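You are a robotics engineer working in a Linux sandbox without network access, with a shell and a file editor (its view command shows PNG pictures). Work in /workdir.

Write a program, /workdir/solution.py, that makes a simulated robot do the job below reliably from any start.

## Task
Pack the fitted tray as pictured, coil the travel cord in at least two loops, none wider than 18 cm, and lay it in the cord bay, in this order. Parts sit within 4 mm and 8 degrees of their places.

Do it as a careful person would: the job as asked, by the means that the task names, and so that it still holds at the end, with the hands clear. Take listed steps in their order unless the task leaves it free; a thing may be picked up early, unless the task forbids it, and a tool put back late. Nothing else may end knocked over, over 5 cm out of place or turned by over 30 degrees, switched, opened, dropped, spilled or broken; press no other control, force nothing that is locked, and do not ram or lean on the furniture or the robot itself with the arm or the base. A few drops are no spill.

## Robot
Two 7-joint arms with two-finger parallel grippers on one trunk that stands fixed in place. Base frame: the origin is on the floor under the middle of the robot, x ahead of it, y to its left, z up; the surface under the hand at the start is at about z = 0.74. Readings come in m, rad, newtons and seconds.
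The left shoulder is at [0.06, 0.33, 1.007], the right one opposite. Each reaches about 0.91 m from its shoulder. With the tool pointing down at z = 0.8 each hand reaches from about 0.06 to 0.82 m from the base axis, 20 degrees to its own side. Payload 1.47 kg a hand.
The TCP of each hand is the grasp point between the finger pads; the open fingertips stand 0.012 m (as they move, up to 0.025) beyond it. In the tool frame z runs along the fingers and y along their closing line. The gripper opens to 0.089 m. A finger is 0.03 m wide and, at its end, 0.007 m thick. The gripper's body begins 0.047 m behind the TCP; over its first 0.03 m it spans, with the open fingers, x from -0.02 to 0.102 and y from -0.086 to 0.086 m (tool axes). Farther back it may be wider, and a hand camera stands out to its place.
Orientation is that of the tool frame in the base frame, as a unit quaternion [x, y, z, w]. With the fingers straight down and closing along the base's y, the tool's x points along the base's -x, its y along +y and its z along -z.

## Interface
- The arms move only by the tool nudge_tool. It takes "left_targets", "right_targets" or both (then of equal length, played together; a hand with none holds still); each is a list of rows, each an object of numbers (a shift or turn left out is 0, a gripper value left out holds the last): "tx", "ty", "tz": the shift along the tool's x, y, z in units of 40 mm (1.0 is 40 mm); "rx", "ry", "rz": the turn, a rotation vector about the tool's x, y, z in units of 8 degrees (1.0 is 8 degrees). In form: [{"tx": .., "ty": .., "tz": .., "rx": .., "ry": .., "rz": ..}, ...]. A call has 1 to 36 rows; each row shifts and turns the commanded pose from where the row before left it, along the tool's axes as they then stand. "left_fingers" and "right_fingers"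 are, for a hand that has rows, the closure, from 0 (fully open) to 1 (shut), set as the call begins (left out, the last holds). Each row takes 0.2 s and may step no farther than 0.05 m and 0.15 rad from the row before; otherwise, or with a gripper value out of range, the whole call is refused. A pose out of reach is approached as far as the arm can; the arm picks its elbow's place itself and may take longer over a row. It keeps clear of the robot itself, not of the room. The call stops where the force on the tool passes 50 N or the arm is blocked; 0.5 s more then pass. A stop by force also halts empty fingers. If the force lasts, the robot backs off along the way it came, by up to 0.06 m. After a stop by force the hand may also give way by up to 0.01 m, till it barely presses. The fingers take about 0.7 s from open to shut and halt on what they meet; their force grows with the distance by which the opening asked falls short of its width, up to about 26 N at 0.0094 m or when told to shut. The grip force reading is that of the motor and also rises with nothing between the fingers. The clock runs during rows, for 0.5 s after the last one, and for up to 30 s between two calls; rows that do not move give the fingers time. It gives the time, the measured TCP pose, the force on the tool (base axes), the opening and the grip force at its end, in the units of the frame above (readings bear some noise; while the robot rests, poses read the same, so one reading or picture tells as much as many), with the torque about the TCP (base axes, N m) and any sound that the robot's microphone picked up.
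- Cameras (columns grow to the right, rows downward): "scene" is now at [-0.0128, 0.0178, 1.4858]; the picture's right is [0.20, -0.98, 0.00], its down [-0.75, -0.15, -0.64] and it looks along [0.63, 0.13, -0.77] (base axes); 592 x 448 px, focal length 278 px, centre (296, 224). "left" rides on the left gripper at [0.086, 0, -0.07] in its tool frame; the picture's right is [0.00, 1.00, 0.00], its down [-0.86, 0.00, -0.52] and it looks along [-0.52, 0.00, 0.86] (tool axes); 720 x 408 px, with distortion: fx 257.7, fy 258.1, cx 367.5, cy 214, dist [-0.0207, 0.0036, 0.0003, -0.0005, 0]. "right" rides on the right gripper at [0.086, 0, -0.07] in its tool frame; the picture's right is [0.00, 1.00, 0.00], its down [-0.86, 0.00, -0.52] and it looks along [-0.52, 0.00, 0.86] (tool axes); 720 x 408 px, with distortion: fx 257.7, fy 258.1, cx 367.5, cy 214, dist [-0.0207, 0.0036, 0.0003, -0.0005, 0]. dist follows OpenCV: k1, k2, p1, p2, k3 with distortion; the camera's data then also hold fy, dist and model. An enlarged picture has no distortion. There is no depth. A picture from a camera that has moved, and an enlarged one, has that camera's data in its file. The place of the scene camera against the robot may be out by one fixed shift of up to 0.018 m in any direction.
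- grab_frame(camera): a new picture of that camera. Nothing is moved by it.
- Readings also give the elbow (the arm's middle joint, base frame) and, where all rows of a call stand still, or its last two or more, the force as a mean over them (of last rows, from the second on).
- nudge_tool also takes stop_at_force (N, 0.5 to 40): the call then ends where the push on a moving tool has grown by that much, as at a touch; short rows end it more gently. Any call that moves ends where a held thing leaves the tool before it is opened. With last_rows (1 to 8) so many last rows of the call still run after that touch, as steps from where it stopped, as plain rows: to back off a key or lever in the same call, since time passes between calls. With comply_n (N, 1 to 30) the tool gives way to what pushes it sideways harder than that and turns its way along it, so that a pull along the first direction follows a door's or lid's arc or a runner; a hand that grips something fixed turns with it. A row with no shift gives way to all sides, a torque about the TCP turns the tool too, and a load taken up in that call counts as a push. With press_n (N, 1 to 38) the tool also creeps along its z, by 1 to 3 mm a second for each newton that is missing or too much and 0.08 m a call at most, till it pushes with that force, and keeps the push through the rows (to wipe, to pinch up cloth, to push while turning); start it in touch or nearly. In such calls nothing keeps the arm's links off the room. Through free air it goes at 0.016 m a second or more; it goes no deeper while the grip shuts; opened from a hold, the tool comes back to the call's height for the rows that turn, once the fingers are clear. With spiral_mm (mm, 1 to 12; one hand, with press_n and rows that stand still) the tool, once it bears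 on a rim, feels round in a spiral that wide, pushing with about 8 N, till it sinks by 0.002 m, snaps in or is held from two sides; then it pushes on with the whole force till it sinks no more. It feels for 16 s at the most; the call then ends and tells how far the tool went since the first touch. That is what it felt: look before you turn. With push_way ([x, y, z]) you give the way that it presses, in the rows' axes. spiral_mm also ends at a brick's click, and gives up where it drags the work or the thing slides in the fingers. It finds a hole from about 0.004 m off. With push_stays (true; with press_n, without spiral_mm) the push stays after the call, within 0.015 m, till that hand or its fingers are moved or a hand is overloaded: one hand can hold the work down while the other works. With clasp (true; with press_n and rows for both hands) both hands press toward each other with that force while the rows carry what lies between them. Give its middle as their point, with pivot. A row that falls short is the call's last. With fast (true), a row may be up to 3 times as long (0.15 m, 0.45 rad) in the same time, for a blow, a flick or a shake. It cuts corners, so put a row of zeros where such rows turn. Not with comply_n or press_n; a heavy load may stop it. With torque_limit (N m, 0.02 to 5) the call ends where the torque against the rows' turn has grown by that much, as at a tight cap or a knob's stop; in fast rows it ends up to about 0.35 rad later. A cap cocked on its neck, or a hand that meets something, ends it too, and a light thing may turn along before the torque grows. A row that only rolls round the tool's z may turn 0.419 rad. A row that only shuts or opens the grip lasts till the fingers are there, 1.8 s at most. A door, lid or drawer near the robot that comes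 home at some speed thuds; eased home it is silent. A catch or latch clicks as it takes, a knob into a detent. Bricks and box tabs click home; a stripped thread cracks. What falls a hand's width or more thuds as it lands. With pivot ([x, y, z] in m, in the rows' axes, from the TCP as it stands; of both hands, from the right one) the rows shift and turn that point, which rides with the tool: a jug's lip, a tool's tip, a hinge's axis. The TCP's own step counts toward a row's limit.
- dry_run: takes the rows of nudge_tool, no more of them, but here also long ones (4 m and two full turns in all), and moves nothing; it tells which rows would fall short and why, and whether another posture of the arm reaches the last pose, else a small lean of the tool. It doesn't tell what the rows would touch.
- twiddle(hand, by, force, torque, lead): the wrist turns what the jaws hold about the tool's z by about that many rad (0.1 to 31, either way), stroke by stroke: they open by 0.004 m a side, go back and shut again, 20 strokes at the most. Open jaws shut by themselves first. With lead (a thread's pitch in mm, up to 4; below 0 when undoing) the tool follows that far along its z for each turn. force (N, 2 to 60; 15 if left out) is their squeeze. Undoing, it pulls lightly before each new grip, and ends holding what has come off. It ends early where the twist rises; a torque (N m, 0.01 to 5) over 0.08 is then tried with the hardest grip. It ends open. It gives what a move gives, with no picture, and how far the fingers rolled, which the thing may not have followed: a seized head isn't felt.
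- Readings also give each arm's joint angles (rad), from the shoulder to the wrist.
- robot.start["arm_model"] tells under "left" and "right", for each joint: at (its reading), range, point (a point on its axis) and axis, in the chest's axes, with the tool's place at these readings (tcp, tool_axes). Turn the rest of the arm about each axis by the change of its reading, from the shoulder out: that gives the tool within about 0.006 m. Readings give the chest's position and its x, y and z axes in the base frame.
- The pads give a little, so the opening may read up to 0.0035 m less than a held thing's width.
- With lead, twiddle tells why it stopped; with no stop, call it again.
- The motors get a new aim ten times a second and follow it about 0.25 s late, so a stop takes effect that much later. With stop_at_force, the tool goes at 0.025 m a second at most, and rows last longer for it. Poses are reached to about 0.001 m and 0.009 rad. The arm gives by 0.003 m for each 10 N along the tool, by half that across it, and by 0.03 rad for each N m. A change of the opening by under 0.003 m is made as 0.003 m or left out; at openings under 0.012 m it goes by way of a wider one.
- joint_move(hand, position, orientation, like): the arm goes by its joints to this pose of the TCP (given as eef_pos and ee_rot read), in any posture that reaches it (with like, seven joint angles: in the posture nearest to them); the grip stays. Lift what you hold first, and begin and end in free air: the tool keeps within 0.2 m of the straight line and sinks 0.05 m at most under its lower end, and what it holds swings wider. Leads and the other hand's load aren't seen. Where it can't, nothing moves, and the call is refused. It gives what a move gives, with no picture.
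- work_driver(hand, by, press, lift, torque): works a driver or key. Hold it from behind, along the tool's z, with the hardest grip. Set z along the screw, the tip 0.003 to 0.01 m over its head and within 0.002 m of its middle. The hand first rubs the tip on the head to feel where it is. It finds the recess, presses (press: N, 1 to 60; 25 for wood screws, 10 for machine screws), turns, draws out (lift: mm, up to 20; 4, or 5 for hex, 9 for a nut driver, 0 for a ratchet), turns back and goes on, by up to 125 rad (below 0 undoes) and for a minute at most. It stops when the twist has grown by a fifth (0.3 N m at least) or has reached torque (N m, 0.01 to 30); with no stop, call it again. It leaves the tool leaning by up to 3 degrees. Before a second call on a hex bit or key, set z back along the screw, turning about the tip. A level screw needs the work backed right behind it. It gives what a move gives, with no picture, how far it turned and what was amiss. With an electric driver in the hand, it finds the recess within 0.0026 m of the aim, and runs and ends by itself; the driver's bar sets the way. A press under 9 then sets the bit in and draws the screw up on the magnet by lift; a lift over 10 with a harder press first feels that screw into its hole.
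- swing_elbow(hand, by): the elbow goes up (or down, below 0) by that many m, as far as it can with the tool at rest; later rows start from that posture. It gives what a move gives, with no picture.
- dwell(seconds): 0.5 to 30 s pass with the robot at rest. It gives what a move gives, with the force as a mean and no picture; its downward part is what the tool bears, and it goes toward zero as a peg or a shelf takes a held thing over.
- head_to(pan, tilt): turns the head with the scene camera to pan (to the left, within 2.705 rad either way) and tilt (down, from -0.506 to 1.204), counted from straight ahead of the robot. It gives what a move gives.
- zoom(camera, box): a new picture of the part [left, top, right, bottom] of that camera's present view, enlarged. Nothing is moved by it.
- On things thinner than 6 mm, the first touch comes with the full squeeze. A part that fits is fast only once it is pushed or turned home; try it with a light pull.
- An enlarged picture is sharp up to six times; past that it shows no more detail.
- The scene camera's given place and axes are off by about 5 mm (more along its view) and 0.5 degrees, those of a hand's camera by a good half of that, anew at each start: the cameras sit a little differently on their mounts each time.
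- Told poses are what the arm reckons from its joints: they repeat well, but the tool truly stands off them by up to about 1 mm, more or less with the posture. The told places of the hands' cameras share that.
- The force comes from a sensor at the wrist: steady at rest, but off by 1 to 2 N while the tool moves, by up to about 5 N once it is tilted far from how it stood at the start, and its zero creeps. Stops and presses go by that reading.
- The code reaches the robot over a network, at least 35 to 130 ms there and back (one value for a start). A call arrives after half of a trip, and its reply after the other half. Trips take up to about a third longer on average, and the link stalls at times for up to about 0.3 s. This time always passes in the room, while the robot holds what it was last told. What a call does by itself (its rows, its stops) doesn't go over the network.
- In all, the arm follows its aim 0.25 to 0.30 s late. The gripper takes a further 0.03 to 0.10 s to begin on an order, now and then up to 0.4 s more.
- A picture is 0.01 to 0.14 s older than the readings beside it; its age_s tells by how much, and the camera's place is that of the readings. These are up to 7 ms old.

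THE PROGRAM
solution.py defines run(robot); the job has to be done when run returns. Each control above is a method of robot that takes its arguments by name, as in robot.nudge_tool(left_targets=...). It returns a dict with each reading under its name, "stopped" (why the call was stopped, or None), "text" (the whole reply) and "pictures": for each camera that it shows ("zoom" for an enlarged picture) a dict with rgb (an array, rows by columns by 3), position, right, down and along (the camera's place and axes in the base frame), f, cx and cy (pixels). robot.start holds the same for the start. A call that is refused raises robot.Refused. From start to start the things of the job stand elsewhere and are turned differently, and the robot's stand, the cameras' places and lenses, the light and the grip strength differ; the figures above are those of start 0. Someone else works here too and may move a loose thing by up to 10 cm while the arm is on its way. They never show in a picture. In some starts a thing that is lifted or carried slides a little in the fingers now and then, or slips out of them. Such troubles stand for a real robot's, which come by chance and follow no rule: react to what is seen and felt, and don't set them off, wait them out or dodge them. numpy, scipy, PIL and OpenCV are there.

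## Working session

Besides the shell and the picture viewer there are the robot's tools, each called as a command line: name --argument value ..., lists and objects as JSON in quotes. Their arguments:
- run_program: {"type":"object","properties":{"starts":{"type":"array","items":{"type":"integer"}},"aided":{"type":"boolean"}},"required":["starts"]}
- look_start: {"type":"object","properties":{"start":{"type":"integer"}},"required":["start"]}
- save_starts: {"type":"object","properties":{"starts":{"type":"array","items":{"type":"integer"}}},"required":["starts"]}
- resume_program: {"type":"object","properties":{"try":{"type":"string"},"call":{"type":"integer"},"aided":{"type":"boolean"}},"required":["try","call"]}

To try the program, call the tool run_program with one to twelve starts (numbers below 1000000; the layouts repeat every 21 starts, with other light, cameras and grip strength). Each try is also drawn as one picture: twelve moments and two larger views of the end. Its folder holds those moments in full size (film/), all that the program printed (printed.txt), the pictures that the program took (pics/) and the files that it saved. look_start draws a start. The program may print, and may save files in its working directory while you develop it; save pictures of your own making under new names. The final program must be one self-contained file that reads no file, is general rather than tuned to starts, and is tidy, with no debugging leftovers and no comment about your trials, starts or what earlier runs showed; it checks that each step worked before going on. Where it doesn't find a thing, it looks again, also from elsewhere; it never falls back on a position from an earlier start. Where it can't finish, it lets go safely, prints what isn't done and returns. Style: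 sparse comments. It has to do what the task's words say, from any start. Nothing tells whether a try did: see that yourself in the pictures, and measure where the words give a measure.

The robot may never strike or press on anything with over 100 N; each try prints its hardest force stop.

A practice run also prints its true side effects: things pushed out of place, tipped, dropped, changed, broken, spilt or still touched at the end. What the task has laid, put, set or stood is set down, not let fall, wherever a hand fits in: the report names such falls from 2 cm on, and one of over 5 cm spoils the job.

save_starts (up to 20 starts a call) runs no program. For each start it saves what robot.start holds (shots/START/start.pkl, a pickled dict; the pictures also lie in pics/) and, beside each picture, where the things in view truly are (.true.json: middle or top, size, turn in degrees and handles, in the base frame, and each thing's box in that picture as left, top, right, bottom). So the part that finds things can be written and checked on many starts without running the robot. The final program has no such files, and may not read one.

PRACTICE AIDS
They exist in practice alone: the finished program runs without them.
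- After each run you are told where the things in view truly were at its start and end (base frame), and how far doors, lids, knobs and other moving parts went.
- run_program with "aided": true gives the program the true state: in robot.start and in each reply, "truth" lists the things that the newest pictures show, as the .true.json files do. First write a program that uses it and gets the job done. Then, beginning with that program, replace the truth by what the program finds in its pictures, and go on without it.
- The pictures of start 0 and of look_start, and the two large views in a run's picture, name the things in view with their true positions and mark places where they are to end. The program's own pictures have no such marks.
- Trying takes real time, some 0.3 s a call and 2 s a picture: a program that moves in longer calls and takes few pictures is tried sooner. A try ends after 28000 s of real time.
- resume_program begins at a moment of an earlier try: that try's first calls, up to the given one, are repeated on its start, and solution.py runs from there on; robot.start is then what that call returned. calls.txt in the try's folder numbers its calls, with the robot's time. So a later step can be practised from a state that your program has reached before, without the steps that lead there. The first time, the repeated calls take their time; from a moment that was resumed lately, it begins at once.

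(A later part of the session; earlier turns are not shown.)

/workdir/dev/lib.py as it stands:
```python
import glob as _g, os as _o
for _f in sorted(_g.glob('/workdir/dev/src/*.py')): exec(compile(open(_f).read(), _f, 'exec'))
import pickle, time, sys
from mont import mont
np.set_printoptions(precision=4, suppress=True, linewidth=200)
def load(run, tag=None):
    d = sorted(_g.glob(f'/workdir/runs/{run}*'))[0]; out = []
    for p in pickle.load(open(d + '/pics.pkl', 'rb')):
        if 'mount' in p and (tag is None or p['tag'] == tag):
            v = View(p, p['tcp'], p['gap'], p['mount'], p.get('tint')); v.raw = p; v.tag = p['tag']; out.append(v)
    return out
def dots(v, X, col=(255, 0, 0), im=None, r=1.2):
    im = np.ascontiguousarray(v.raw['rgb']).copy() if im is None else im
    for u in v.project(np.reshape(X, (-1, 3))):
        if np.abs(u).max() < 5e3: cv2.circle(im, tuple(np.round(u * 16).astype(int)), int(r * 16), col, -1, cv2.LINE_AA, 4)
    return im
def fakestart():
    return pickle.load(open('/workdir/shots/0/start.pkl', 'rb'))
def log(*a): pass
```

```bash
cd /workdir && cat dev/src/62_coil.py
```

```text
# ---------------------------------------------------------------- coiling the cord

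# The cord is springy, so no twist may stay in it. Its plug is first led round to lie across it; this ring is pinched
# shut and turned once more round, which makes the second loop. Both loops are then carried into the bay together.
# Keys of a stroke: x, y in the tray's frame, z, then the heading, bank and pitch of the cord in the grip.
STRETCH = vec((-0.225, -0.66, 1.0, -80), (-0.175, -0.61, 0.90, -60), (-0.005, -0.45, 0.80, 10), (0.055, -0.40, 0.79, 40))
AROUND = vec((0.095, -0.36, 0.80, 60), (0.055, -0.23, 0.82, 130), (-0.065, -0.17, 0.83, 200), (-0.145, -0.2, 0.81, 245),
             (-0.23, -0.2, 0.795, 250), (-0.347, -0.232, 0.785, 244))
RAISED = vec(-0.205, -0.30, 0.88, -85)
ROUND_AGAIN = vec((-0.2, -0.35, 0.91, 75), (-0.125, -0.35, 0.83, 80), (-0.138, -0.276, 0.825, 112), (-0.176, -0.21, 0.825, 142),
                  (-0.22, -0.16, 0.82, 168), (-0.25, -0.125, 0.81, 185), (-0.25, -0.125, 0.79, 185))
MEETING = vec(-0.22, -0.075)  # the ring is set down on the cord's first stretch within 3 cm of here
OVER_WALL = vec((-0.205, -0.09, 0.84, 205, 15, 15), (-0.18, -0.095, 0.895, 215, 14, 28), (-0.15, -0.10, 0.922, 240, 14, 32),
                (-0.12, -0.10, 0.93, 280, 14, 38), (-0.085, -0.10, 0.928, 320, 10, 38), (-0.072, -0.11, 0.905, 337, 5, 30),
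                (-0.072, -0.12, 0.86, 337, 5, 18))
SWEEP = vec((-0.075, -0.11, 0.9, 337, 10, 30), (-0.08, -0.095, 0.93, 330, 25, 38), (-0.04, -0.08, 0.935, 337, 28, 35),
            (-0.05, -0.1, 0.91, 337, 15, 28))
INTO_BAY = vec((-0.073, -0.144, 0.815, 338, 0, 8), (-0.074, -0.152, 0.777, 339, 0, 0))
BAY_RIM = resample(vec((-0.124, -0.01, RIM), (-0.124, -0.187, RIM), (0.046, -0.187, RIM), (0.046, -0.01, RIM)), 0.002)
OVER_BAY = [((-0.04, -0.16, 0.27), (-0.04, -0.17), 90), ((-0.14, -0.15, 0.27), (-0.05, -0.17), 90),
            ((0.03, -0.15, 0.27), (-0.04, -0.17), 90), ((-0.07, -0.1, 0.27), (-0.12, -0.1), 0)]
LEAD, PINCH_AT, TAIL = 0.19, 0.627, 0.064  # from the dryer to the first and to the second loop, and from that to the plug
SPRING = 0.008  # by which the tail draws back when it is let go
WATCH = ((-0.16, 0.18, 0.195), (-0.17, -0.07, 0.04), 75)
PLUG_GRIP = TABLE + 0.026
STACKED = 0.0053  # the opening at which the strands lie one above the other, so that each is clamped
# Openings, turns and steps away from the plug that settle them.
WORKING = ((0.014, 0.2, 0.003), (0.02, -0.2, 0.008), (0.014, 0, 0.012), (0.026, 0.3, 0.015), (0.02, -0.3, 0.012), (0.032, 0, 0.015))
WRIST_PLAY = 160
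TABLE_EDGE = -0.41
OVER_CORD = [((-0.205, -0.36, 0.38), (-0.205, -0.36), 90), ((-0.005, -0.16, 0.38), (-0.105, -0.13), 90),
             ((-0.275, -0.16, 0.38), (-0.205, -0.11), 90), ((-0.175, -0.01, 0.38), (-0.175, 0.02), 90)]
Crossing = collections.namedtuple("Crossing", "first tail point heading angle")


def crossing(cord):
    """Where the cord's end lies across it, or None."""
    fine = resample(cord, 0.002)
    s, angle = np.linspace(0, CORD_LENGTH, len(fine)), headings(fine)
    apart = np.linalg.norm(fine[:, None, :2] - fine[:, :2], axis=2)
    apart[(s[:, None] > s - 0.25) | (s < 0.8) | (s[:, None] < 0.35)] = 1
    i, j = np.unravel_index(apart.argmin(), apart.shape)
    between = angle[i] - angle[j] + 360
    if apart[i, j] < 0.004 and 10 < between < 130:
        return Crossing(s[i], CORD_LENGTH - s[j], (fine[i] + fine[j]) / 2, angle[i] - between / 2, between)
    return None


def leaned(hand, p, R):
    """The same attitude, tipped outward as far as the arm needs to reach the point."""
    way, angle = outward(hand, p), np.radians(np.arange(0, 45, 0.5))
    far, high = (p - hand.chain.shoulder) @ way, p[2] - hand.chain.shoulder[2]
    wrist = np.hypot(far - 0.247 * np.sin(angle) - 0.076 * np.cos(angle), high + 0.247 * np.cos(angle) - 0.076 * np.sin(angle))
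    more = angle[(wrist < 0.638).argmax()] - np.arcsin(R[:, 2] @ way)
    return turn(max(more, 0) * np.clip((far - 0.55) / 0.07, 0, 1) * np.cross(way, UP)) @ R


class Coiler(Packer):
    """Coils the cord with the right hand; back tells whether the tool's x points back along the cord."""

    wound = None  # the plug's heading with all the turns that it has been given
    left_at = None  # where the cord's end was last let go

    def pose(self, key, back):
        p, (course, bank, pitch) = from_tray(self.room.tray, key[:3]), np.radians(np.r_[key, 0, 0][3:6])
        R = Rot.from_euler("ZYX", [self.room.tray[2] + course, -pitch, bank]).as_matrix()
        R = leaned(self.right, p, R @ aim(np.pi * back))
        return p - 0.022 * (R[:, 2] + UP), R

    def key(self, point, course):
        return np.r_[to_tray(self.room.tray, point), course - np.degrees(self.room.tray[2])]

    def stroke(self, keys, back=True, wound=360):
        """Carry the cord through the keys; the plug is wound by so much more than the cord in the grip."""
        hand, keys, poses = self.right, [np.r_[key, 0, 0][:6] for key in keys], []
        for a, b in zip(keys, keys[1:]):
            n = int(max(np.linalg.norm(b[:3] - a[:3]) / 0.022, np.linalg.norm(b[3:] - a[3:]) / 7)) + 1
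            poses += [(self.pose(key, back), key[3]) for key in np.linspace(a, b, n + 1)[1:]]
        stop = hand.follow([pose for pose, _ in poses])
        log("stroke", stop, keys[-1][:4], (hand.p - poses[-1][0][0]) * 1000, np.degrees(np.linalg.norm(rotvec(hand.R.T @ poses[-1][0][1]))).round(1), hand.read("joint angles").round(2), hand.gap)  #D
        self.wound = wound + min(poses, key=lambda entry: np.linalg.norm(entry[0][0] - hand.p))[1]
        self.left_at = hand.p
        if hand.gap < 0.0025:
            raise Trouble("the cord slipped out of the fingers")
        if stop:
            raise Trouble(f"the hand with the cord was {stop}")

    def line(self, views, search=LOOSE, length=CORD_LENGTH, hidden=None):
        """Trace the cord; hidden holds, for each view, the pieces of what stands before it."""
        dryer, brush = self.room.parts["dryer"], placed("brush", self.place("brush"))
        root = moved(dryer, vec(0.054, 0, 0) + 0.136 * HANDLE_WAY)
        maps = [cord_evidence(view, search, [*brush, *pieces]) for view, pieces in zip(views, hidden or [[]] * len(views))]
        return trace_cord(views, maps, root, dryer[:3, :3] @ HANDLE_WAY, self.room.tray, search, length)

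    def trace(self):
        """The cord's line and the plug's pose."""
        self.right.fingers(0)
        views = self.tour(self.right, self.room.tray, OVER_CORD)
        cord, support = self.line(views)
        plug = self.find_plug(cord[-1], views)
        if self.wound is None:
            followed = np.linalg.norm(cord[-1] - plug[:3, 3]) < 0.08
            self.wound = headings(cord if followed else np.array([cord[0], plug[:3, 3]]))[-1]
        log("trace", support.mean().round(2), support.min().round(2), "end", to_tray(self.room.tray, cord[-1]), headings(cord)[-1].round(), self.course(plug).round(), *[np.array([x]).ravel() for x in crossing(cord) or ()]); np.save(f"trace_{TAG[0]}.npy", cord)  #D
        return cord, plug

    def find_plug(self, near, views=None):
        """Look for the plug near a point, then all over the table; what is seen from afar is checked from close by."""
        def among(spots, views):
            at = to_tray(self.room.tray, spots)[:, :2]
            spots = spots[(at[:, 0] > TABLE_EDGE) & (~self.room.on_tray(spots) | (np.abs(at - BAY[:2]) < BAY_HALF).all(1))]
            if not len(spots):
                raise Trouble("the plug cannot lie there")
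            return find("plug", views, spots)

        def around(point, reach, views=None):
            spots = point * [1, 1, 0] + box_points(*[np.arange(-reach, reach, 0.004)] * 2, [TABLE])
            spots[self.room.on_tray(spots), 2] = FLOOR
            return among(spots, views or self.tour(self.right, point, ROUND, 0.3))

        def anywhere(views):
            return around(among(self.spots(views), views)[0][:3, 3], 0.03)

        looks = [(lambda: around(near, 0.06, views), 0.45), (lambda: anywhere(views), 0.29)] if views else []
        looks += [(lambda at=at, reach=reach: around(at, reach), 0.29) for at, reach in ((near, 0.06), (self.left_at, 0.13)) if at is not None]
        looks += [(lambda stops=stops: anywhere(self.tour(self.right, self.room.tray, stops)), 0.29) for stops in (OVER_CORD, RIGHT_SIDE, FRONT)]
        for look, enough in looks:
            with contextlib.suppress(Trouble):
                plug, score = look()
                log("plug at" if score > enough else "plug?", to_tray(self.room.tray, plug[:3, 3]), np.degrees(heading(plug[:3, 0])).round(), round(score, 2))  #D
                if score > enough:
                    return plug
        raise Trouble("the plug is nowhere to be seen")

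    def course(self, plug):
        return self.wound + np.degrees(wrap(heading(plug[:3, 0]) - np.radians(self.wound)))

    def take_plug(self, plug, back):
        """Grip the plug; gives the key of the grip."""
        hand, gap = self.right, 0.038 if self.room.on_tray(plug[:3, 3]) else 0.05
        for height in (HOVER, 0):
            key = self.key(vec(*(plug[:3, 3] - 0.006 * plug[:3, 0])[:2], plug[2, 3] + 0.017), self.course(plug))
            p, R = self.pose(key, back)
            if height:
                self.go(hand, p + height * UP, R)
                hand.fingers(gap)
                fit, score = best_fit("plug", [plug], [hand.look(plug[:3, 3], 0.16)], vec(0.004, 0.004, 0, 0, 0, 0.1), (5, 3, 2, 1.5))
                log("plug", (fit - plug)[:3, 3] * 1000, round(score, 2))  #D
                if score < 0.25:
                    raise Trouble("the plug has been moved")
                plug = fit
        if Relief(stamp(np.zeros_like(self.room.seen), self.room.tray_pieces())).hand(p, R, gap, 0) < -0.002:
            raise Trouble("the plug lies too near a wall of the tray")
        hand.move(p + 0.025 * UP, R)
        hand.move(p, R, stop_at_force=6)
        if hand.p[2] > p[2] + 0.007 or not 0.015 < hand.fingers(0) < 0.036:
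            self.release(hand, gap)
            raise Trouble("the grip on the plug is wrong")
        return key

    def lead(self, plug, keys, back):
        """Take the plug through the keys and set it down under the last."""
        hand = self.right
        first = self.take_plug(plug, back)
        last = vec(*keys[-1][:2], PLUG_GRIP + 0.0005, keys[-1][3])
        self.stroke([first, first + vec(0, 0, 0.025, 0), *keys, last + vec(0, 0, 0.012, 0)], back, 0)
        if hand.gap < 0.012:
            raise Trouble("the plug slid through the fingers")
        hand.move(*self.pose(last, back), step=0.002, stop_at_force=3)
        for gap in (0.029, 0.033, 0.04, 0.05, 0.065):
            hand.fingers(gap)
        hand.move(hand.p + 0.025 * UP, step=0.004)
        hand.move(hand.p + 0.05 * UP)
        hand.fingers(0)

    def straight_course(self, point):
        """The heading of the cord at which the wrist is in the middle of its range."""
        return np.degrees(heading(point - self.right.chain.shoulder)) + 9

    def unwind(self):
        """Turn the plug back, grip by grip, till the cord has no loops; gives the plug's pose."""
        for i in range(5):
            TAG[0] = f"a{i}"  #D
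            _, plug = self.trace()
            course = self.course(plug)
            turned = course - self.straight_course(plug[:3, 3])
            if abs(turned) < WRIST_PLAY:
                return plug
            way, half_turns = np.sign(turned), np.ceil((abs(turned) - WRIST_PLAY) / 180)
            spot = vec(-0.2, -0.42, 0.82)
            end = way * max(way * self.straight_course(from_tray(self.room.tray, spot)) + 180 * half_turns - WRIST_PLAY, 0)
            log("unwind", course, half_turns, end)  #D
            above = self.key(vec(*plug[:2, 3], 0.92), course)
            self.lead(plug, [above, vec(-0.22, -0.55, 0.97, (course + 3 * end) / 4), vec(*spot, end)], half_turns % 2)
        raise Trouble("the cord stays twisted")

    def make_loop(self):
        """Lay the cord's end across it; gives the crossing."""
        self.lead(self.unwind(), STRETCH, False)
        TAG[0] = "b"  #D
        self.lead(self.find_plug(from_tray(self.room.tray, STRETCH[-1, :3])), AROUND, True)
        for slack in (0.0095, 0.0095, 0.012, 0.018):
            TAG[0] = f"c{slack}"  #D
            cord, plug = self.trace()
            cross = crossing(cord)
            if cross and abs(cross.tail - TAIL) < slack and abs(cross.first - PINCH_AT) < slack + 0.004:
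                return cross
            if np.linalg.norm(cord[-1] - plug[:3, 3]) > 0.08 or headings(cord)[-1] < 150:
                break
            shift = (cord[round(PINCH_AT / CORD_STEP)] - cord[round((CORD_LENGTH - TAIL - SPRING) / CORD_STEP)]) * [1, 1, 0]
            log("shift", shift)  #D
            self.lead(plug, [self.key(plug[:3, 3] - 0.006 * plug[:3, 0] + shift + 0.035 * UP, self.course(plug))], True)
        raise Trouble("the cord does not stay in a loop")

    def gather(self, p, R):
        """Find the table with the open fingers, and shut them along it toward p till the strands are clamped."""
        hand, above = self.right, self.right.p
        for wider in (min(hand.gap + 0.018, FULL_GAP), None):
            hand.move(vec(*above[:2], TABLE + tip_depth(hand.gap) - 0.004), R, step=0.001, stop_at_force=3)
            ground = hand.p[2] - tip_depth(hand.gap)
            log("touch", round(ground, 4))  #D
            if wider is None or ground < TABLE + 0.0032:
                break
            hand.move(hand.p + 0.006 * UP)
            hand.fingers(wider)
        for gap in [*np.arange(hand.gap - 0.01, 0.011, -0.01), 0]:
            hand.move(vec(*p[:2], ground + tip_depth(max(gap, 0.005)) + 0.0002), R, right_fingers=1 - gap / FULL_GAP)
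        p, working = hand.p, itertools.cycle(WORKING)
        for _ in range(12):
            if hand.fingers(0) < 0.0025:
                raise Trouble("the fingers missed the cord")
            log("pinch", hand.gap, hand.read("gripper_force"))  #D
            if hand.gap < STACKED and hand.read("gripper_force") > 20:
                return
            if hand.gap < STACKED + 0.0005:
                hand.fingers(hand.gap + 0.0032)
            else:
                gap, twist, step = next(working)
                hand.follow([(hand.p, hand.R), (p + step * unit(R[:, 0] * [1, 1, 0]), yawed(twist) @ R)], right_fingers=1 - gap / FULL_GAP)
        hand.fingers(0)

    def pinch(self, cross):
        """Grip both strands at the crossing, with the wrist flipped so that it can turn on afterwards."""
        hand = self.right
        key = self.key(vec(*cross.point[:2], TABLE + tip_depth(0.005)), cross.heading)
        p, R = self.pose(key, True)
        for height, swivel in ((0.16, 0.35), (0.22, 0.2), (0.13, 0.5), (0.27, 0.35)):
            q, _ = hand.chain.inverse(p + height * UP, R @ yawed(np.pi))
            q[0, 4:6] = 2.9, -q[0, 5]
            with contextlib.suppress(Trouble):
                hand.jump(p + height * UP, R, hand.chain.inverse(p + height * UP, R, q, 100, swivel)[0][0])
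                break
        else:
            raise Trouble("the wrist cannot be flipped")
        hand.fingers(0.072)
        hand.move(p + 0.003 * UP, R)
        self.gather(p, R)
        return key

    def swap_wrist(self, p, R, q):
        """Go over to another posture of the wrist in small steps, the TCP on a straight line."""
        hand = self.right
        start, angles = hand.p, hand.read("joint angles")
        for u in np.linspace(0, 1, 11)[1:]:
            step = angles + u * (q - angles)
            for _ in range(10):
                tcp, tool, points, axes = hand.chain.forward(step)
                step[[0, 1, 3]] += np.linalg.solve(np.cross(axes[0], tcp[0] - points[0])[[0, 1, 3]].T, start + u * (p - start) - tcp[0])
            hand.jump(tcp[0], tool[0], step)

    def stand_by(self):
        centre, (eye, target, facing) = vec(*self.room.tray[:2], TABLE), WATCH
        self.travel(self.left, *viewpoint(centre + eye, centre + target, np.radians(facing)))

    def watch(self, length):
        """The first stretch of the cord, seen from both hands."""
        hand, middle = self.right, from_tray(self.room.tray, vec(-0.16, -0.06, 0.77))
        self.stand_by()
        in_the_way = [hand.p + piece @ hand.R.T for piece in hand_pieces(hand.gap)]
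        return self.line([self.left.look(middle, 0.3), hand.look()], LIFTED, length, [in_the_way, []])[0]

    def lead_round(self, key):
        """Lead the pinched ring round to the cord's first stretch."""
        hand = self.right
        self.stroke([key, key + vec(0, 0, 0.04, 0), RAISED])
        p, R = self.pose(ROUND_AGAIN[0], True)
        self.swap_wrist(p, R, hand.chain.inverse(p, R)[0][0])
        self.stand_by()
        TAG[0] = "w"  #D
        self.stroke(ROUND_AGAIN)
        return ROUND_AGAIN[-1]

    def regrip(self, key):
        """Set the ring down on the cord's first stretch and grip them together; gives the key reached."""
        hand, course = self.right, ROUND_AGAIN[-1, 3]
        inward = yawed(np.radians(course))[:, 1]
        for z in (0.785, 0.777):
            cord = self.watch(LEAD + 0.01)
            last, key = key, self.key(vec(*cord[round(LEAD / CORD_STEP), :2], z) - 0.018 * inward, course)
            log("lower", key * [1000, 1000, 1000, 1], ((cord[16::3] - hand.p) @ hand.R * 1000).round().astype(int).tolist())  #D
            if np.abs(key[:2] - MEETING).max() > 0.03:
                key[:2] = MEETING
            self.stroke([last, key])
        for u in (0.2, 0.4, 0.7, 1):
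            p, R = self.pose(key + u * vec(*0.016 * inward, 12), True)
            hand.move(p, R, right_fingers=1 - 0.054 * u / FULL_GAP)
        hand.move(p + 0.007 * R[:, 1], R, right_fingers=1 - 0.068 / FULL_GAP)
        key += vec(*0.016 * inward, 12)
        self.watch(0.02)  #D
        self.gather(p, R)
        key[2] = hand.p[2]
        raised = vec(*(key[:2] + [0.012, -0.008]), 0.80, 200, 15)
        self.stroke([key, raised])
        return raised

    def holds_lead(self):
        """Whether the cord's first stretch is seen to rise with the fingers."""
        hand, cord = self.right, self.watch(LEAD)
        lead = (cord - hand.p) @ hand.R
        log("lead", lead[np.abs(lead[:, 0] - 0.03).argmin()] * 1000, np.abs(lead[:, 0] - 0.03).argmin(), round(cord[14, 2] - TABLE, 3), hand.gap, NCALL[0])  #D
        return lead[np.abs(lead[:, 0] - 0.03).argmin(), 2] < 0.031 or cord[round(0.14 / CORD_STEP), 2] > TABLE + 0.04

    def open_and_rise(self, gaps):
        hand = self.right
        for gap in gaps:
            hand.fingers(gap)
        hand.move(hand.p + 0.03 * UP, step=0.004)
        hand.move(hand.p + 0.09 * UP)

    def strays(self):
        """Whether a strand hangs on the outer side of the fingers."""
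        hand = self.right
        view = hand.look()
        ground = view.on_plane(np.argwhere(cord_evidence(view, COILED, []) > 0.75)[:, ::-1].astype(float), RIM) - hand.p
        outer = (ground @ hand.R[:, 1] < -0.03) & (np.linalg.norm(ground[:, :2], axis=1) < 0.16)
        log("strays", outer.sum())  #D
        return outer.sum() > 120

    def stow(self, key):
        """Carry the coil into the bay, or back again if a loop stays outside; tells if it is in."""
        self.park(self.left)
        keys = [key, *OVER_WALL]
        for _ in range(3):
            self.stroke(keys)
            if not self.strays():
                self.stroke([OVER_WALL[-1], *INTO_BAY])
                self.right.look()  #D
                self.open_and_rise((0.012, 0.018, 0.026))
                return True
            keys = [OVER_WALL[-1], *SWEEP, OVER_WALL[-1]]
        self.stroke([*OVER_WALL[::-1], key])
        return False

    def inspect_coil(self):
        """The line of the coiled cord, with the views that show it."""
        self.right.fingers(0)
        for shift in (0, vec(0.012, 0.02, 0)):
            views = self.tour(self.right, self.room.tray + shift, OVER_BAY, 0.4)
            self.refit_tray(views)
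            cord, support = self.line(views, COILED)
            turns = np.ptp(headings(cord)[[0, -1]]) / 360
            log("coiled?", support.mean().round(2), support.min().round(2), "turns", turns.round(2), np.array(loop_widths(cord)), "z", cord[:, 2].mean().round(3), cord[20:, 2].max().round(3), to_tray(self.room.tray, cord[-1]), "out", self.overhang(cord).max().round(4), self.overhang(cord).argmax()); np.save(f"trace_{TAG[0]}.npy", cord)  #D
            if support.mean() > 0.72 and support.min() > 0.2 and turns > 2:
                return cord, views
        raise Trouble("the cord is not seen to lie in two loops")

    def overhang(self, cord):
        """How far each point of the cord stands out of the bay, which is open toward the dryer's handle."""
        at = to_tray(self.room.tray, cord)[:, :2]
        out = np.abs(at - BAY[:2]) - BAY_HALF
        out[(at[:, 0] < -0.06) & (at[:, 1] > BAY[1]), 1] = 0
        return out.max(1)

    def riding(self, cord, views):
        """What lies on the bay's walls, as a point, its heading and the opening that takes it; or None."""
        out = self.overhang(cord)
        out[(cord[:, 2] < RIM + 0.001) & (out < 0.009)] = 0
        if out.max() > 0.0025:
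            return cord[out.argmax()], headings(cord)[out.argmax()], 0.026
        rim = from_tray(self.room.tray, BAY_RIM)
        under = gaussian_filter1d(covered(views, rim).astype(float), 3)
        if under.max() > 0.4:
            point, course = rim[under.argmax()], headings(rim)[under.argmax()]
            plug = np.linalg.norm((cord[-1] + 3 * (cord[-1] - cord[-2]) - point)[:2]) < 0.04
            return point + (0.009 if plug else 0.002) * yawed(np.radians(course))[:, 1], course, 0.05 if plug else 0.026
        return None

    def tuck(self, point, course, gap):
        """Take a strand or the plug off the bay's wall, inward and down."""
        hand, straight = self.right, self.straight_course(point)
        key = self.key(vec(*point[:2], RIM), straight + wrap(course - straight, 180))
        p, R = self.pose(key, False)
        key[2] += RIM + 0.001 - (p + hand_points(0.01)[0] @ R.T)[:, 2].min()
        p, R = self.pose(key, False)
        self.go(hand, p + HOVER * UP, R)
        hand.fingers(gap)
        hand.move(p + 0.015 * UP, R)
        hand.move(p, R, stop_at_force=4)
        width, inset = hand.fingers(0), 0.016
        log("tuck", key, gap, (hand.p - p) * 1000, hand.gap)  #D
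        key[:2] = BAY[:2] + np.clip(key[:2] - BAY[:2], inset - BAY_HALF, BAY_HALF - inset)
        hand.follow([(hand.p + 0.004 * UP, R), self.pose(key + vec(0, 0, 0.004, 0), False)], step=0.006)
        hand.move(hand.p - (RIM - FLOOR - 0.004) * UP, step=0.002, stop_at_force=3)
        self.open_and_rise([max(width + 0.006, 0.013)])

    def tidy_coil(self):
        """Check the coil, and tuck in what stands out."""
        for tucks in range(5):
            TAG[0] = f"z{tucks}"  #D
            cord, views = self.inspect_coil()
            rider = self.riding(cord, views)
            if rider is None or tucks == 4:
                break
            self.tuck(*rider)
        if rider is not None:
            raise Trouble("a strand still lies on the bay's wall")
        if max(loop_widths(cord), default=1) > 0.18:
            raise Trouble("a loop is too wide")

    def drop_cord(self):
        """Set down what the right hand may still hold, and bring its wrist back to the usual posture."""
        hand = self.right
        if 0.0025 < hand.gap < 0.036 and hand.read("gripper_force") > 3:
            hand.move(vec(*hand.p[:2], PLUG_GRIP), step=0.005, stop_at_force=3)
            self.open_and_rise((hand.gap + 0.008, hand.gap + 0.02))
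        if abs(hand.read("joint angles")[4]) > 1.5:
            p, R = self.pose(ROUND_AGAIN[0], True)
            hand.move(vec(*hand.p[:2], p[2]))
            self.swap_wrist(p, R, hand.chain.inverse(p, R)[0][0])

    def coil(self):
        for _ in range(4):
            try:
                key = self.lead_round(self.pinch(self.make_loop()))
                for _ in range(7):
                    key = self.regrip(key)
                    if self.holds_lead() and self.stow(key):
                        return
                raise Trouble("the fingers do not get the cord's first stretch")
            except Trouble as trouble:
                print(trouble)
                log("TROUBLE", trouble, NCALL[0])  #D
                self.drop_cord()
        raise Trouble("the cord could not be coiled")
```

```bash
cd /workdir && for s in 45 54 55; do echo "== $s"; awk '/PACKED/{f=1} f' runs/058_start$s/log.txt | grep -E '^(trace|shift|touch|pinch|lower|lead |strays|coiled|tuck|TROUBLE|stroke)' | cut -c1-230 | head -70; done
```

```text
== 45
trace 0.71 0.55 end [-0.1826 -0.3315  0.7416] -22.0 -21.0 #102
stroke None [ 0.1 -0.4  0.8 40. ] [1.  0.7 1.5] 0.3 [-0.1  0.9  0.1  1.2 -0.1  1.  -0.7] 0.0264 #103
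stroke None [ -0.3  -0.2   0.8 244. ] [ 0.2655  0.6334 -0.4   ] 0.3 [-0.6 -0.2  1.2  2.8  0.4  0.5 -0.9] 0.026 #106
trace 0.69 0.53 end [-0.3273 -0.1947  0.7473] 236.0 240.0 [0.6348] [0.0539] [ 0.3938 -0.1059  0.7432] [-116.7] [86.7] #110
shift [-0.0162 -0.0017 -0.    ] #110
stroke None [ -0.4  -0.2   0.8 239.8] [-0.5162  0.0313 -0.8   ] 0.3 [ 0.5 -0.1  0.   2.8  0.   0.4 -0.5] 0.026 #111
trace 0.69 0.52 end [-0.3462 -0.202   0.7461] 231.0 239.0 [0.6249] [0.0739] [ 0.3915 -0.1034  0.7426] [-121.8] [86.7] #115
shift [ 0.0048 -0.0039 -0.    ] #115
stroke None [ -0.4  -0.2   0.8 238.8] [0.775  0.5833 0.8   ] 0.4 [ 0.5 -0.1  0.   2.8  0.   0.4 -0.5] 0.026 #116
trace 0.7 0.53 end [-0.3379 -0.1998  0.7483] 236.0 239.0 [0.6348] [0.0639] [ 0.3923 -0.1066  0.7437] [-116.7] [86.7] #120
touch 0.7404 #120
pinch 0.006 10.9 #120
pinch 0.0064 7.3 #120
pinch 0.0056 13.1 #120
pinch 0.0068 5.2 #120
pinch 0.0064 5.4 #120
pinch 0.006 16.3 #120
pinch 0.0048 20.6 #120
stroke None [ -0.2  -0.3   0.9 -85. ] [-1.1 -1.2 -0.6] 0.2 [-0.2  0.5  0.5  1.7  2.9 -1.   1.9] 0.0048 #120
stroke None [ -0.2  -0.1   0.8 185. ] [-0.4113  0.6613 -0.8   ] 0.4 [ 0.2  0.3  0.4  2.3 -0.2  0.6  0.7] 0.0048 #120
lower [-203.5  -95.2  785.   184.7] [[78, -11, 20], [49, -7, 27]] #122
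stroke None [ -0.2  -0.1   0.8 184.7] [ 0.3682 -0.8668  0.4   ] 0.2 [ 0.3  0.4  0.4  2.1 -0.2  0.7  0.7] 0.0048 #122
lower [-202.1  -78.9  777.   184.7] [[31, 3, 28], [2, 1, 38]] #124
stroke None [ -0.2  -0.1   0.8 184.7] [-0.2668  0.0329  0.    ] 0.3 [ 0.3  0.5  0.4  2.  -0.2  0.7  0.7] 0.0048 #124
touch 0.7409 #126
pinch 0.0056 16.1 #126
pinch 0.0068 4.7 #126
pinch 0.0068 11.9 #126
pinch 0.0076 21.1 #126
pinch 0.0084 8.9 #126
pinch 0.0076 13.8 #126
pinch 0.008 16.5 #126
pinch 0.0076 20.7 #126
pinch 0.008 16.1 #126
pinch 0.008 20.7 #126
pinch 0.008 20.7 #126
pinch 0.008 18.6 #126
stroke None [ -0.2  -0.1   0.8 200. ] [-0.3044 -0.3347 -0.5504] 0.3 [ 0.4  0.5  0.3  1.9 -0.5  0.9  0.7] 0.008 #126
lead [28.2  8.2 14.8] 14 0.047 0.008 533 #128
stroke None [ -0.1  -0.1   0.9 337. ] [-0.2973  0.5458  0.1564] 0.1 [ 0.   0.5  0.6  1.9 -0.7  0.7 -1.8] 0.008 #128
strays 0 #129
stroke None [ -0.1  -0.2   0.8 339. ] [ 0.0591  0.2023 -0.2   ] 0.3 [-0.1  0.8  0.6  1.7 -0.5  0.9 -2. ] 0.008 #129
coiled? 0.8 0.39 turns 2.25 [0.1644 0.1735] z 0.765 0.788 [-0.0532 -0.164   0.7461] out 0.0271 35 #134
tuck [ 0.1 -0.1  0.8 91.7] 0.026 [-0.2 -0.2 -1.4] 0.0044 #134
coiled? 0.43 0.32 turns 3.48 [0.0831 0.1353] z 0.776 0.801 [-0.085  -0.1974  0.7885] out 0.0488 79 #141
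coiled? 0.43 0.0 turns 3.6 [0.1448] z 0.762 0.803 [-0.0954 -0.1472  0.7481] out 0.0303 102 #145
== 54
trace 0.63 0.49 end [-0.1653 -0.3349  0.7406] -32.0 -27.0 #101
stroke None [ 0.1 -0.4  0.8 40. ] [ 0.1161  0.1594 -0.8   ] 0.3 [-0.1  0.7  0.1  1.5 -0.1  0.9 -0.7] 0.024 #102
stroke None [ -0.3  -0.2   0.8 244. ] [ 0.1  2.3 -2. ] 0.4 [-0.3 -0.4  1.1  2.9  0.7  0.5 -1. ] 0.0252 #105
trace 0.59 0.47 end [-0.3308 -0.2007  0.7461] 241.0 240.0 [0.6309] [0.0599] [ 0.341  -0.1051  0.7434] [-117.7] [85.2] #109
touch 0.7404 #109
pinch 0.0048 25.3 #109
stroke None [ -0.2  -0.3   0.9 -85. ] [-0.5463  0.557   0.1   ] 0.1 [-0.2  0.3  0.5  2.   3.  -0.9  1.9] 0.0048 #109
stroke None [ -0.2  -0.1   0.8 185. ] [0.7194 0.974  0.9   ] 0.4 [ 0.3  0.2  0.4  2.4 -0.1  0.6  0.7] 0.0045 #109
lower [-221.9  -84.6  785.   185. ] [[59, -24, 24], [31, -19, 31]] #111
stroke None [ -0.2  -0.1   0.8 185. ] [ 0.1195 -0.3859  0.    ] 0.2 [ 0.4  0.3  0.4  2.3 -0.2  0.6  0.8] 0.0045 #111
lower [-219.5  -66.8  777.   185. ] [[31, -1, 24], [4, 0, 36]] #113
stroke None [ -0.2  -0.1   0.8 185. ] [-0.1  1.1 -0.1] 0.3 [ 0.4  0.4  0.3  2.2 -0.2  0.6  0.8] 0.0045 #113
touch 0.7459 #115
touch 0.745 #115
pinch 0.0081 26.0 #115
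pinch 0.0084 25.5 #115
pinch 0.0069 16.0 #115
pinch 0.0045 25.8 #115
stroke None [ -0.2  -0.1   0.8 200. ] [ 0.7639  0.4751 -0.6504] 0.2 [ 0.5  0.4  0.3  2.1 -0.4  0.9  0.8] 0.0045 #115
lead [26.4 12.7 14.6] 16 0.056 0.0045 456 #117
stroke None [ -0.1  -0.1   0.9 337. ] [0.2049 0.3285 0.1564] 0.1 [ 0.1  0.3  0.5  2.1 -0.6  0.6 -1.7] 0.0045 #117
strays 3744 #118
stroke None [ -0.1  -0.1   0.9 337. ] [-0.5951  0.2285 -0.5436] 0.2 [ 0.1  0.3  0.5  2.1 -0.6  0.6 -1.7] 0.0045 #118
strays 2371 #119
stroke None [ -0.1  -0.1   0.9 337. ] [ 0.3049 -0.0715 -0.0436] 0.3 [ 0.1  0.3  0.5  2.1 -0.7  0.6 -1.7] 0.0045 #119
strays 2086 #120
stroke None [ -0.2  -0.1   0.8 200. ] [-0.7 -0.3  1.1] 0.2 [ 0.5  0.4  0.3  2.1 -0.5  0.9  0.8] 0.0045 #120
lower [-135.9 -147.5  785.   185. ] [[56, 60, 67], [42, 82, 82]] #122
stroke None [ -0.2  -0.1   0.8 185. ] [ 0.1382  0.3627 -0.2   ] 0.2 [ 0.4  0.3  0.4  2.2 -0.2  0.6  0.8] 0.0045 #122
lower [-144.7 -147.2  777.   185. ] [[80, 69, 40], [69, 97, 43]] #124
stroke None [ -0.2  -0.1   0.8 185. ] [ 0.4382 -0.2373  0.2   ] 0.1 [ 0.4  0.3  0.4  2.2 -0.2  0.6  0.8] 0.0045 #124
touch 0.7456 #126
touch 0.7456 #126
pinch 0.0081 10.4 #126
pinch 0.0057 25.6 #126
pinch 0.0075 11.4 #126
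pinch 0.0072 20.1 #126
pinch 0.0075 8.2 #126
pinch 0.0063 4.7 #126
pinch 0.0039 26.3 #126
stroke None [ -0.2  -0.1   0.8 200. ] [ 0.2842 -0.5531 -0.0504] 0.4 [ 0.5  0.3  0.3  2.1 -0.4  0.8  0.8] 0.0039 #126
lead [27.   3.  39.4] 15 0.025 0.0039 506 #128
lower [-218.1  -90.4  785.   185. ] [[17, 2, 40], [-13, 0, 40]] #130
stroke None [ -0.2  -0.1   0.8 185. ] [-0.2444  0.3272 -0.1   ] 0.5 [ 0.4  0.3  0.3  2.3 -0.2  0.6  0.8] 0.0039 #130
lower [-212.7 -109.   777.   185. ] [[23, 17, 3], [4, 37, 12]] #132
stroke None [ -0.2  -0.1   0.8 185. ] [-0.4618  0.1627 -0.4   ] 0.4 [ 0.4  0.3  0.3  2.2 -0.2  0.6  0.8] 0.0039 #132
touch 0.7405 #134
pinch 0.0084 19.4 #134
pinch 0.0084 25.9 #134
pinch 0.0084 20.5 #134
pinch 0.0084 25.7 #134
pinch 0.0084 23.5 #134
pinch 0.0081 23.5 #134
pinch 0.0084 25.4 #134
pinch 0.0084 26.1 #134
pinch 0.0084 21.8 #134
pinch 0.0087 15.5 #134
pinch 0.0084 25.3 #134
pinch 0.0087 18.7 #134
stroke None [ -0.2  -0.1   0.8 200. ] [-0.8158  0.1469 -0.9504] 0.3 [ 0.5  0.3  0.2  2.2 -0.4  0.8  0.7] 0.0081 #134
lead [30.3 12.8  9.7] 15 0.057 0.0081 554 #136
stroke None [ -0.1  -0.1   0.9 337. ] [ 0.5 -0.5  1.1] 0.2 [ 0.1  0.3  0.4  2.1 -0.6  0.6 -1.7] 0.0081 #136
strays 0 #137
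stroke None [ -0.1  -0.2   0.8 339. ] [-0.7907  0.1079 -0.3   ] 0.4 [-0.   0.6  0.5  1.9 -0.4  0.8 -2. ] 0.0081 #137
coiled? 0.54 0.22 turns 5.69 [0.053  0.055  0.0558 0.0536 0.0638] z 0.761 0.788 [0.0119 0.0081 0.7481] out 0.0344 20 #145
coiled? 0.41 0.0 turns 1.55 [0.2587] z 0.77 0.8 [-0.0597 -0.1185  0.7868] out 0.041 19 #152
== 55
trace 0.6 0.47 end [-0.1615 -0.3344  0.7461] -34.0 -27.0 #112
stroke None [ 0.1 -0.4  0.8 40. ] [ 0.487  0.649 -0.7  ] 0.3 [-0.1  0.7  0.2  1.5 -0.2  0.9 -0.5] 0.026 #113
stroke None [ -0.3  -0.2   0.8 244. ] [0.  2.9 1.2] 0.3 [-0.3 -0.3  1.2  2.8  0.6  0.5 -0.8] 0.026 #116
trace 0.56 0.46 end [-0.3321 -0.199   0.744 ] 234.0 240.0 [0.6328] [0.0599] [ 0.3396 -0.0562  0.7445] [-116.9] [84.] #120
touch 0.7406 #120
pinch 0.0048 28.2 #120
stroke None [ -0.2  -0.3   0.9 -85. ] [-1.4  0.5  1.2] 0.4 [ 0.   0.3  0.4  1.9  3.  -0.9  2. ] 0.0048 #120
stroke None [ -0.2  -0.1   0.8 185. ] [-0.9145 -0.0636  0.4   ] 0.3 [ 0.4  0.2  0.4  2.3 -0.2  0.6  0.8] 0.0043 #120
lower [-222.3  -82.9  785.   185. ] [[61, -25, 25], [32, -21, 31]] #122
stroke None [ -0.2  -0.1   0.8 185. ] [ 0.8205 -0.322  -0.3   ] 0.1 [ 0.5  0.4  0.3  2.1 -0.2  0.6  0.9] 0.0043 #122
lower [-219.4  -65.5  777.   185. ] [[32, 0, 24], [4, 1, 34]] #124
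stroke None [ -0.2  -0.1   0.8 185. ] [-0.4225  0.2281 -0.3   ] 0.0 [ 0.5  0.4  0.3  2.1 -0.2  0.6  0.9] 0.0043 #124
touch 0.745 #126
touch 0.745 #126
pinch 0.0079 5.3 #126
pinch 0.0072 9.8 #126
pinch 0.0056 17.4 #126
pinch 0.0067 7.3 #126
pinch 0.0067 8.8 #126
pinch 0.0067 21.7 #126
pinch 0.0043 28.0 #126
stroke None [ -0.2  -0.1   0.8 200. ] [ 0.1374 -0.4792 -0.0504] 0.1 [ 0.6  0.4  0.3  2.  -0.4  0.9  0.8] 0.0043 #126
lead [48.8 69.9 76.1] 19 0.034 0.0043 501 #128
lower [-130.6 -134.9  785.   185. ] [[57, 57, 50], [51, 75, 73]] #130
stroke None [ -0.2  -0.1   0.8 185. ] [0.1671 0.8475 0.1   ] 0.3 [ 0.5  0.4  0.3  2.1 -0.2  0.6  0.9] 0.0043 #130
lower [-212.3  -61.5  777.   185. ] [[36, 12, 36], [8, 6, 44]] #132
stroke None [ -0.2  -0.1   0.8 185. ] [-0.2682 -0.797  -0.8   ] 0.4 [ 0.5  0.5  0.3  2.  -0.2  0.7  0.9] 0.0043 #132
touch 0.745 #134
touch 0.7403 #134
pinch 0.0084 24.7 #134
pinch 0.0079 27.5 #134
pinch 0.0084 21.0 #134
pinch 0.0079 26.1 #134
pinch 0.0084 21.0 #134
pinch 0.0084 21.1 #134
pinch 0.0084 27.8 #134
pinch 0.0084 27.6 #134
pinch 0.0079 20.4 #134
pinch 0.0084 28.0 #134
pinch 0.0089 23.9 #134
pinch 0.0079 19.4 #134
stroke None [ -0.2  -0.1   0.8 200. ] [0.1 1.3 0.5] 0.2 [ 0.7  0.5  0.2  1.9 -0.4  0.9  0.8] 0.0084 #134
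lead [32.2  9.1 -2.7] 14 0.065 0.0084 554 #136
stroke None [ -0.1  -0.1   0.9 337. ] [-0.8333  0.1183 -0.0436] 0.3 [ 0.2  0.4  0.5  2.  -0.7  0.7 -1.6] 0.0079 #136
strays 0 #137
stroke None [ -0.1  -0.2   0.8 339. ] [ 1.3 -0.2 -0.1] 0.2 [ 0.   0.7  0.6  1.8 -0.5  0.8 -1.9] 0.0079 #137
coiled? 0.8 0.3 turns 0.47 [0.2074] z 0.761 0.778 [-0.102  -0.1045  0.7461] out 0.0314 91 #142
coiled? 0.8 0.44 turns 0.5 [0.2062] z 0.762 0.778 [-0.1014 -0.1018  0.7458] out 0.0314 91 #146
```

```bash
cd /workdir && cat dev/t_p.py && python3 dev/t_p.py "058_start45:124,125,126,127,128,129,130,131,134,135,137,139" 3 640 && ls runs/058_start45 runs/058_start45/pics | head -30
```

```text
import sys; sys.path.insert(0,'/workdir/dev')
from lib import *
ims=[]
for item in sys.argv[1].split():
    run,idx=item.split(':'); vs=load(run)
    for i in eval('['+idx+']'):
        im=np.ascontiguousarray(vs[i].raw['rgb']).copy(); cv2.putText(im,f'{run[-2:]} {i}',(5,25),0,.8,(255,0,0),2); ims.append(im)
mont(ims,int(sys.argv[2]),size=int(sys.argv[3]))
runs/058_start45:
calls.txt
film
film.png
log.txt
pics
pics.pkl
printed.txt
room.pkl
solution.py
trace_a0.npy
trace_c0.0095.npy
trace_c0.012.npy
trace_z0.npy
trace_z1.npy

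runs/058_start45/pics:
000_left.json
000_left.png
000_right.json
000_right.png
000_scene.json
000_scene.png
004_zoom.json
004_zoom.png
006_zoom.json
006_zoom.png
009_zoom.json
009_zoom.png
011_zoom.json
```

View /tmp/a.png

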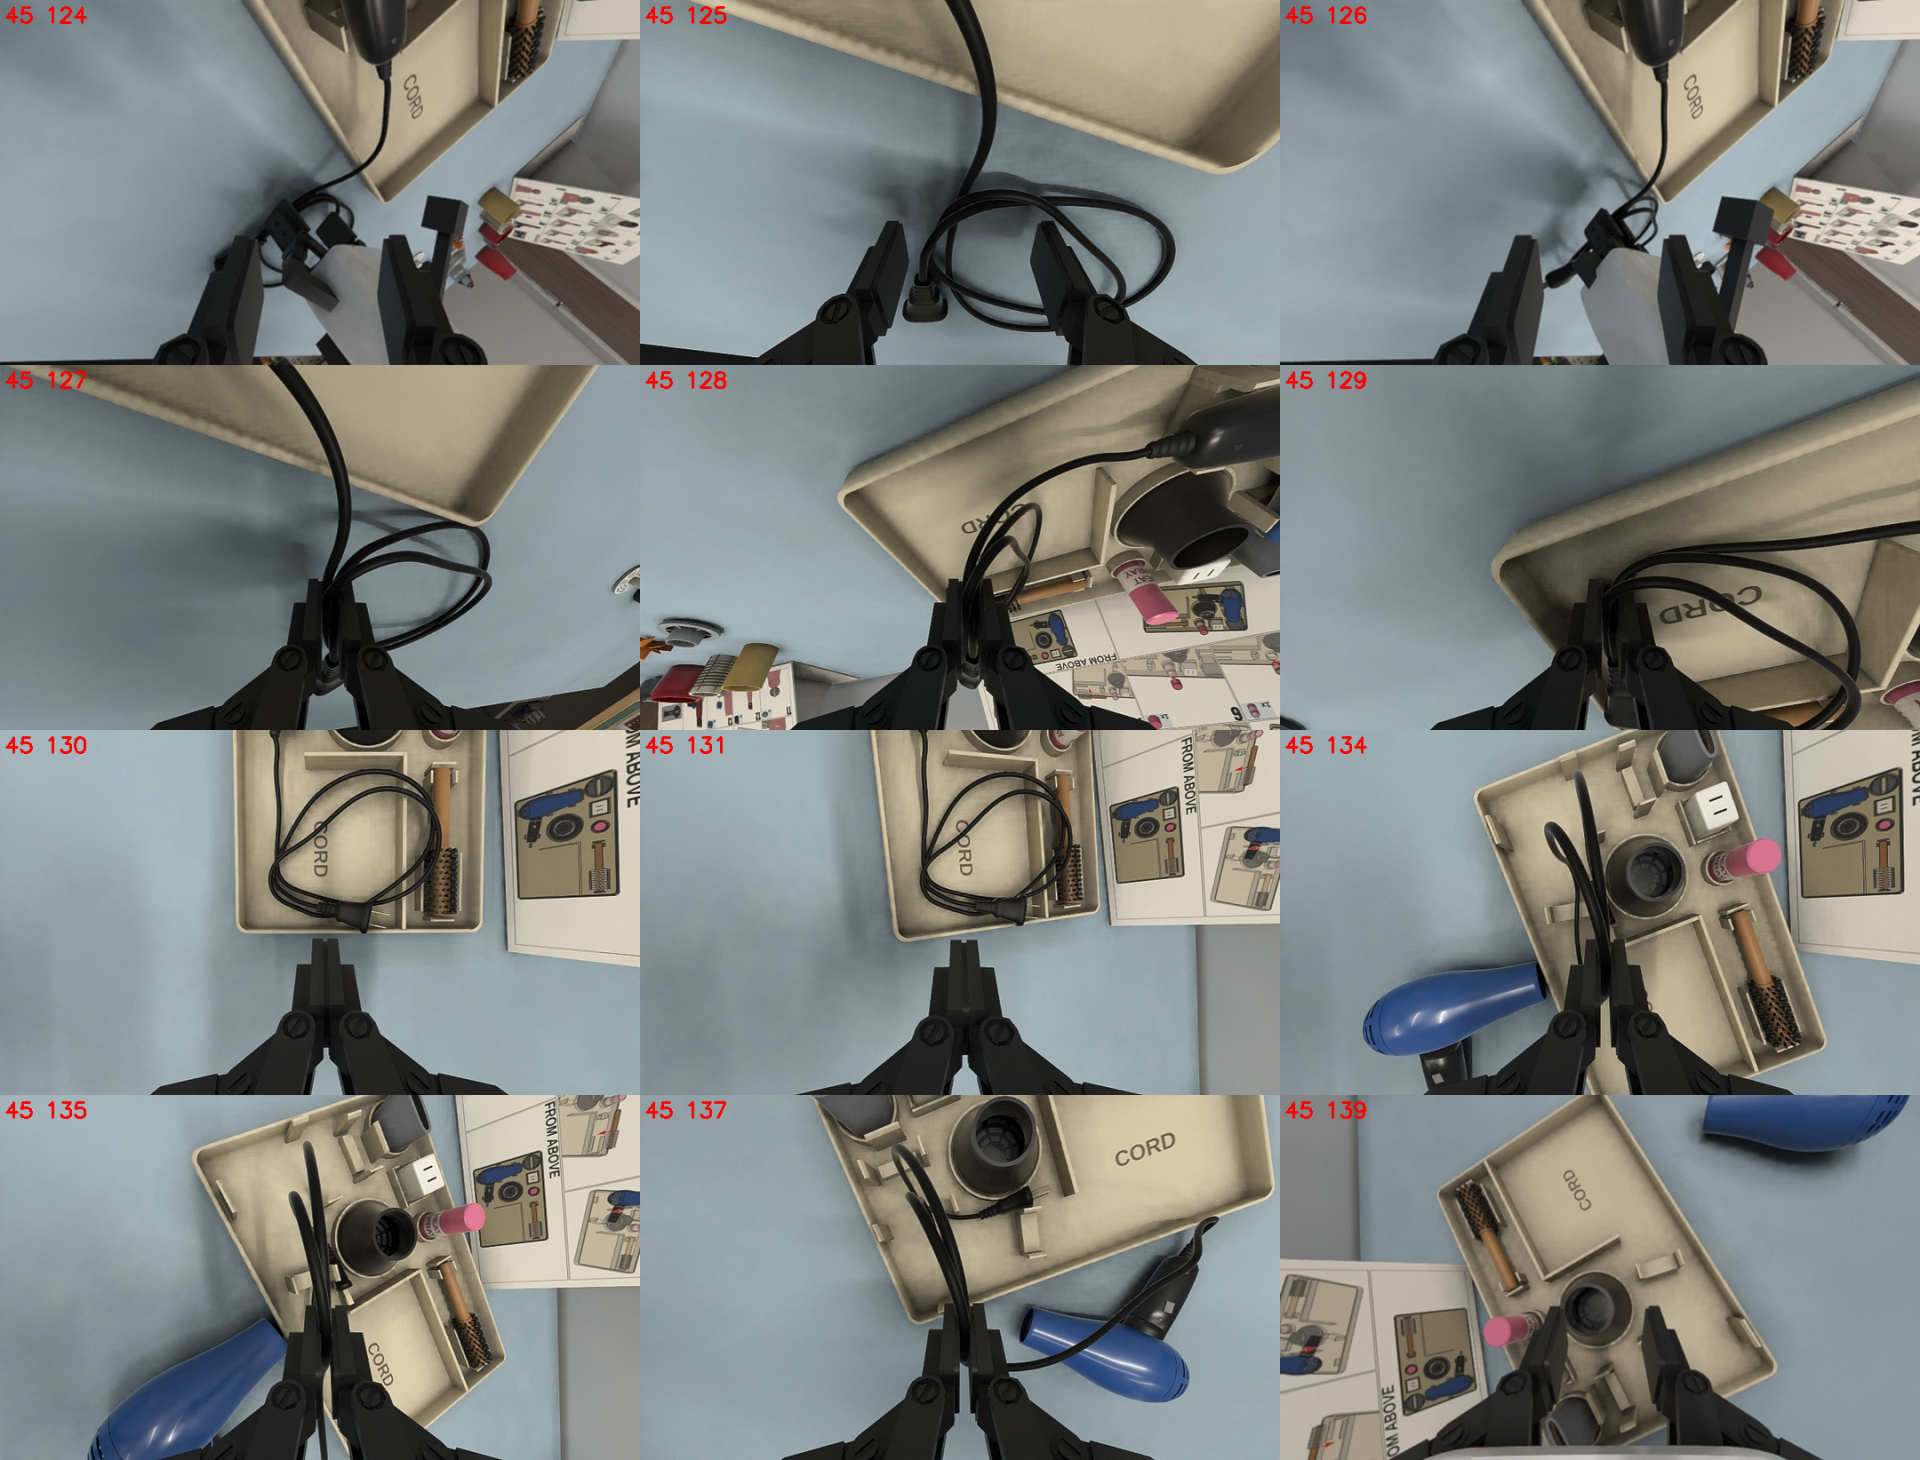

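```bash
cd /workdir && python3 dev/t_p.py "058_start54:110,112,114,116,117,119,121,123,125,133,135,136,137,138,139" 3 640; cp /tmp/a.png /tmp/b.png; python3 dev/t_p.py "058_start55:121,123,125,126,127,129,131,133,135,136,137,138" 3 640
```

```text
(no output)
```

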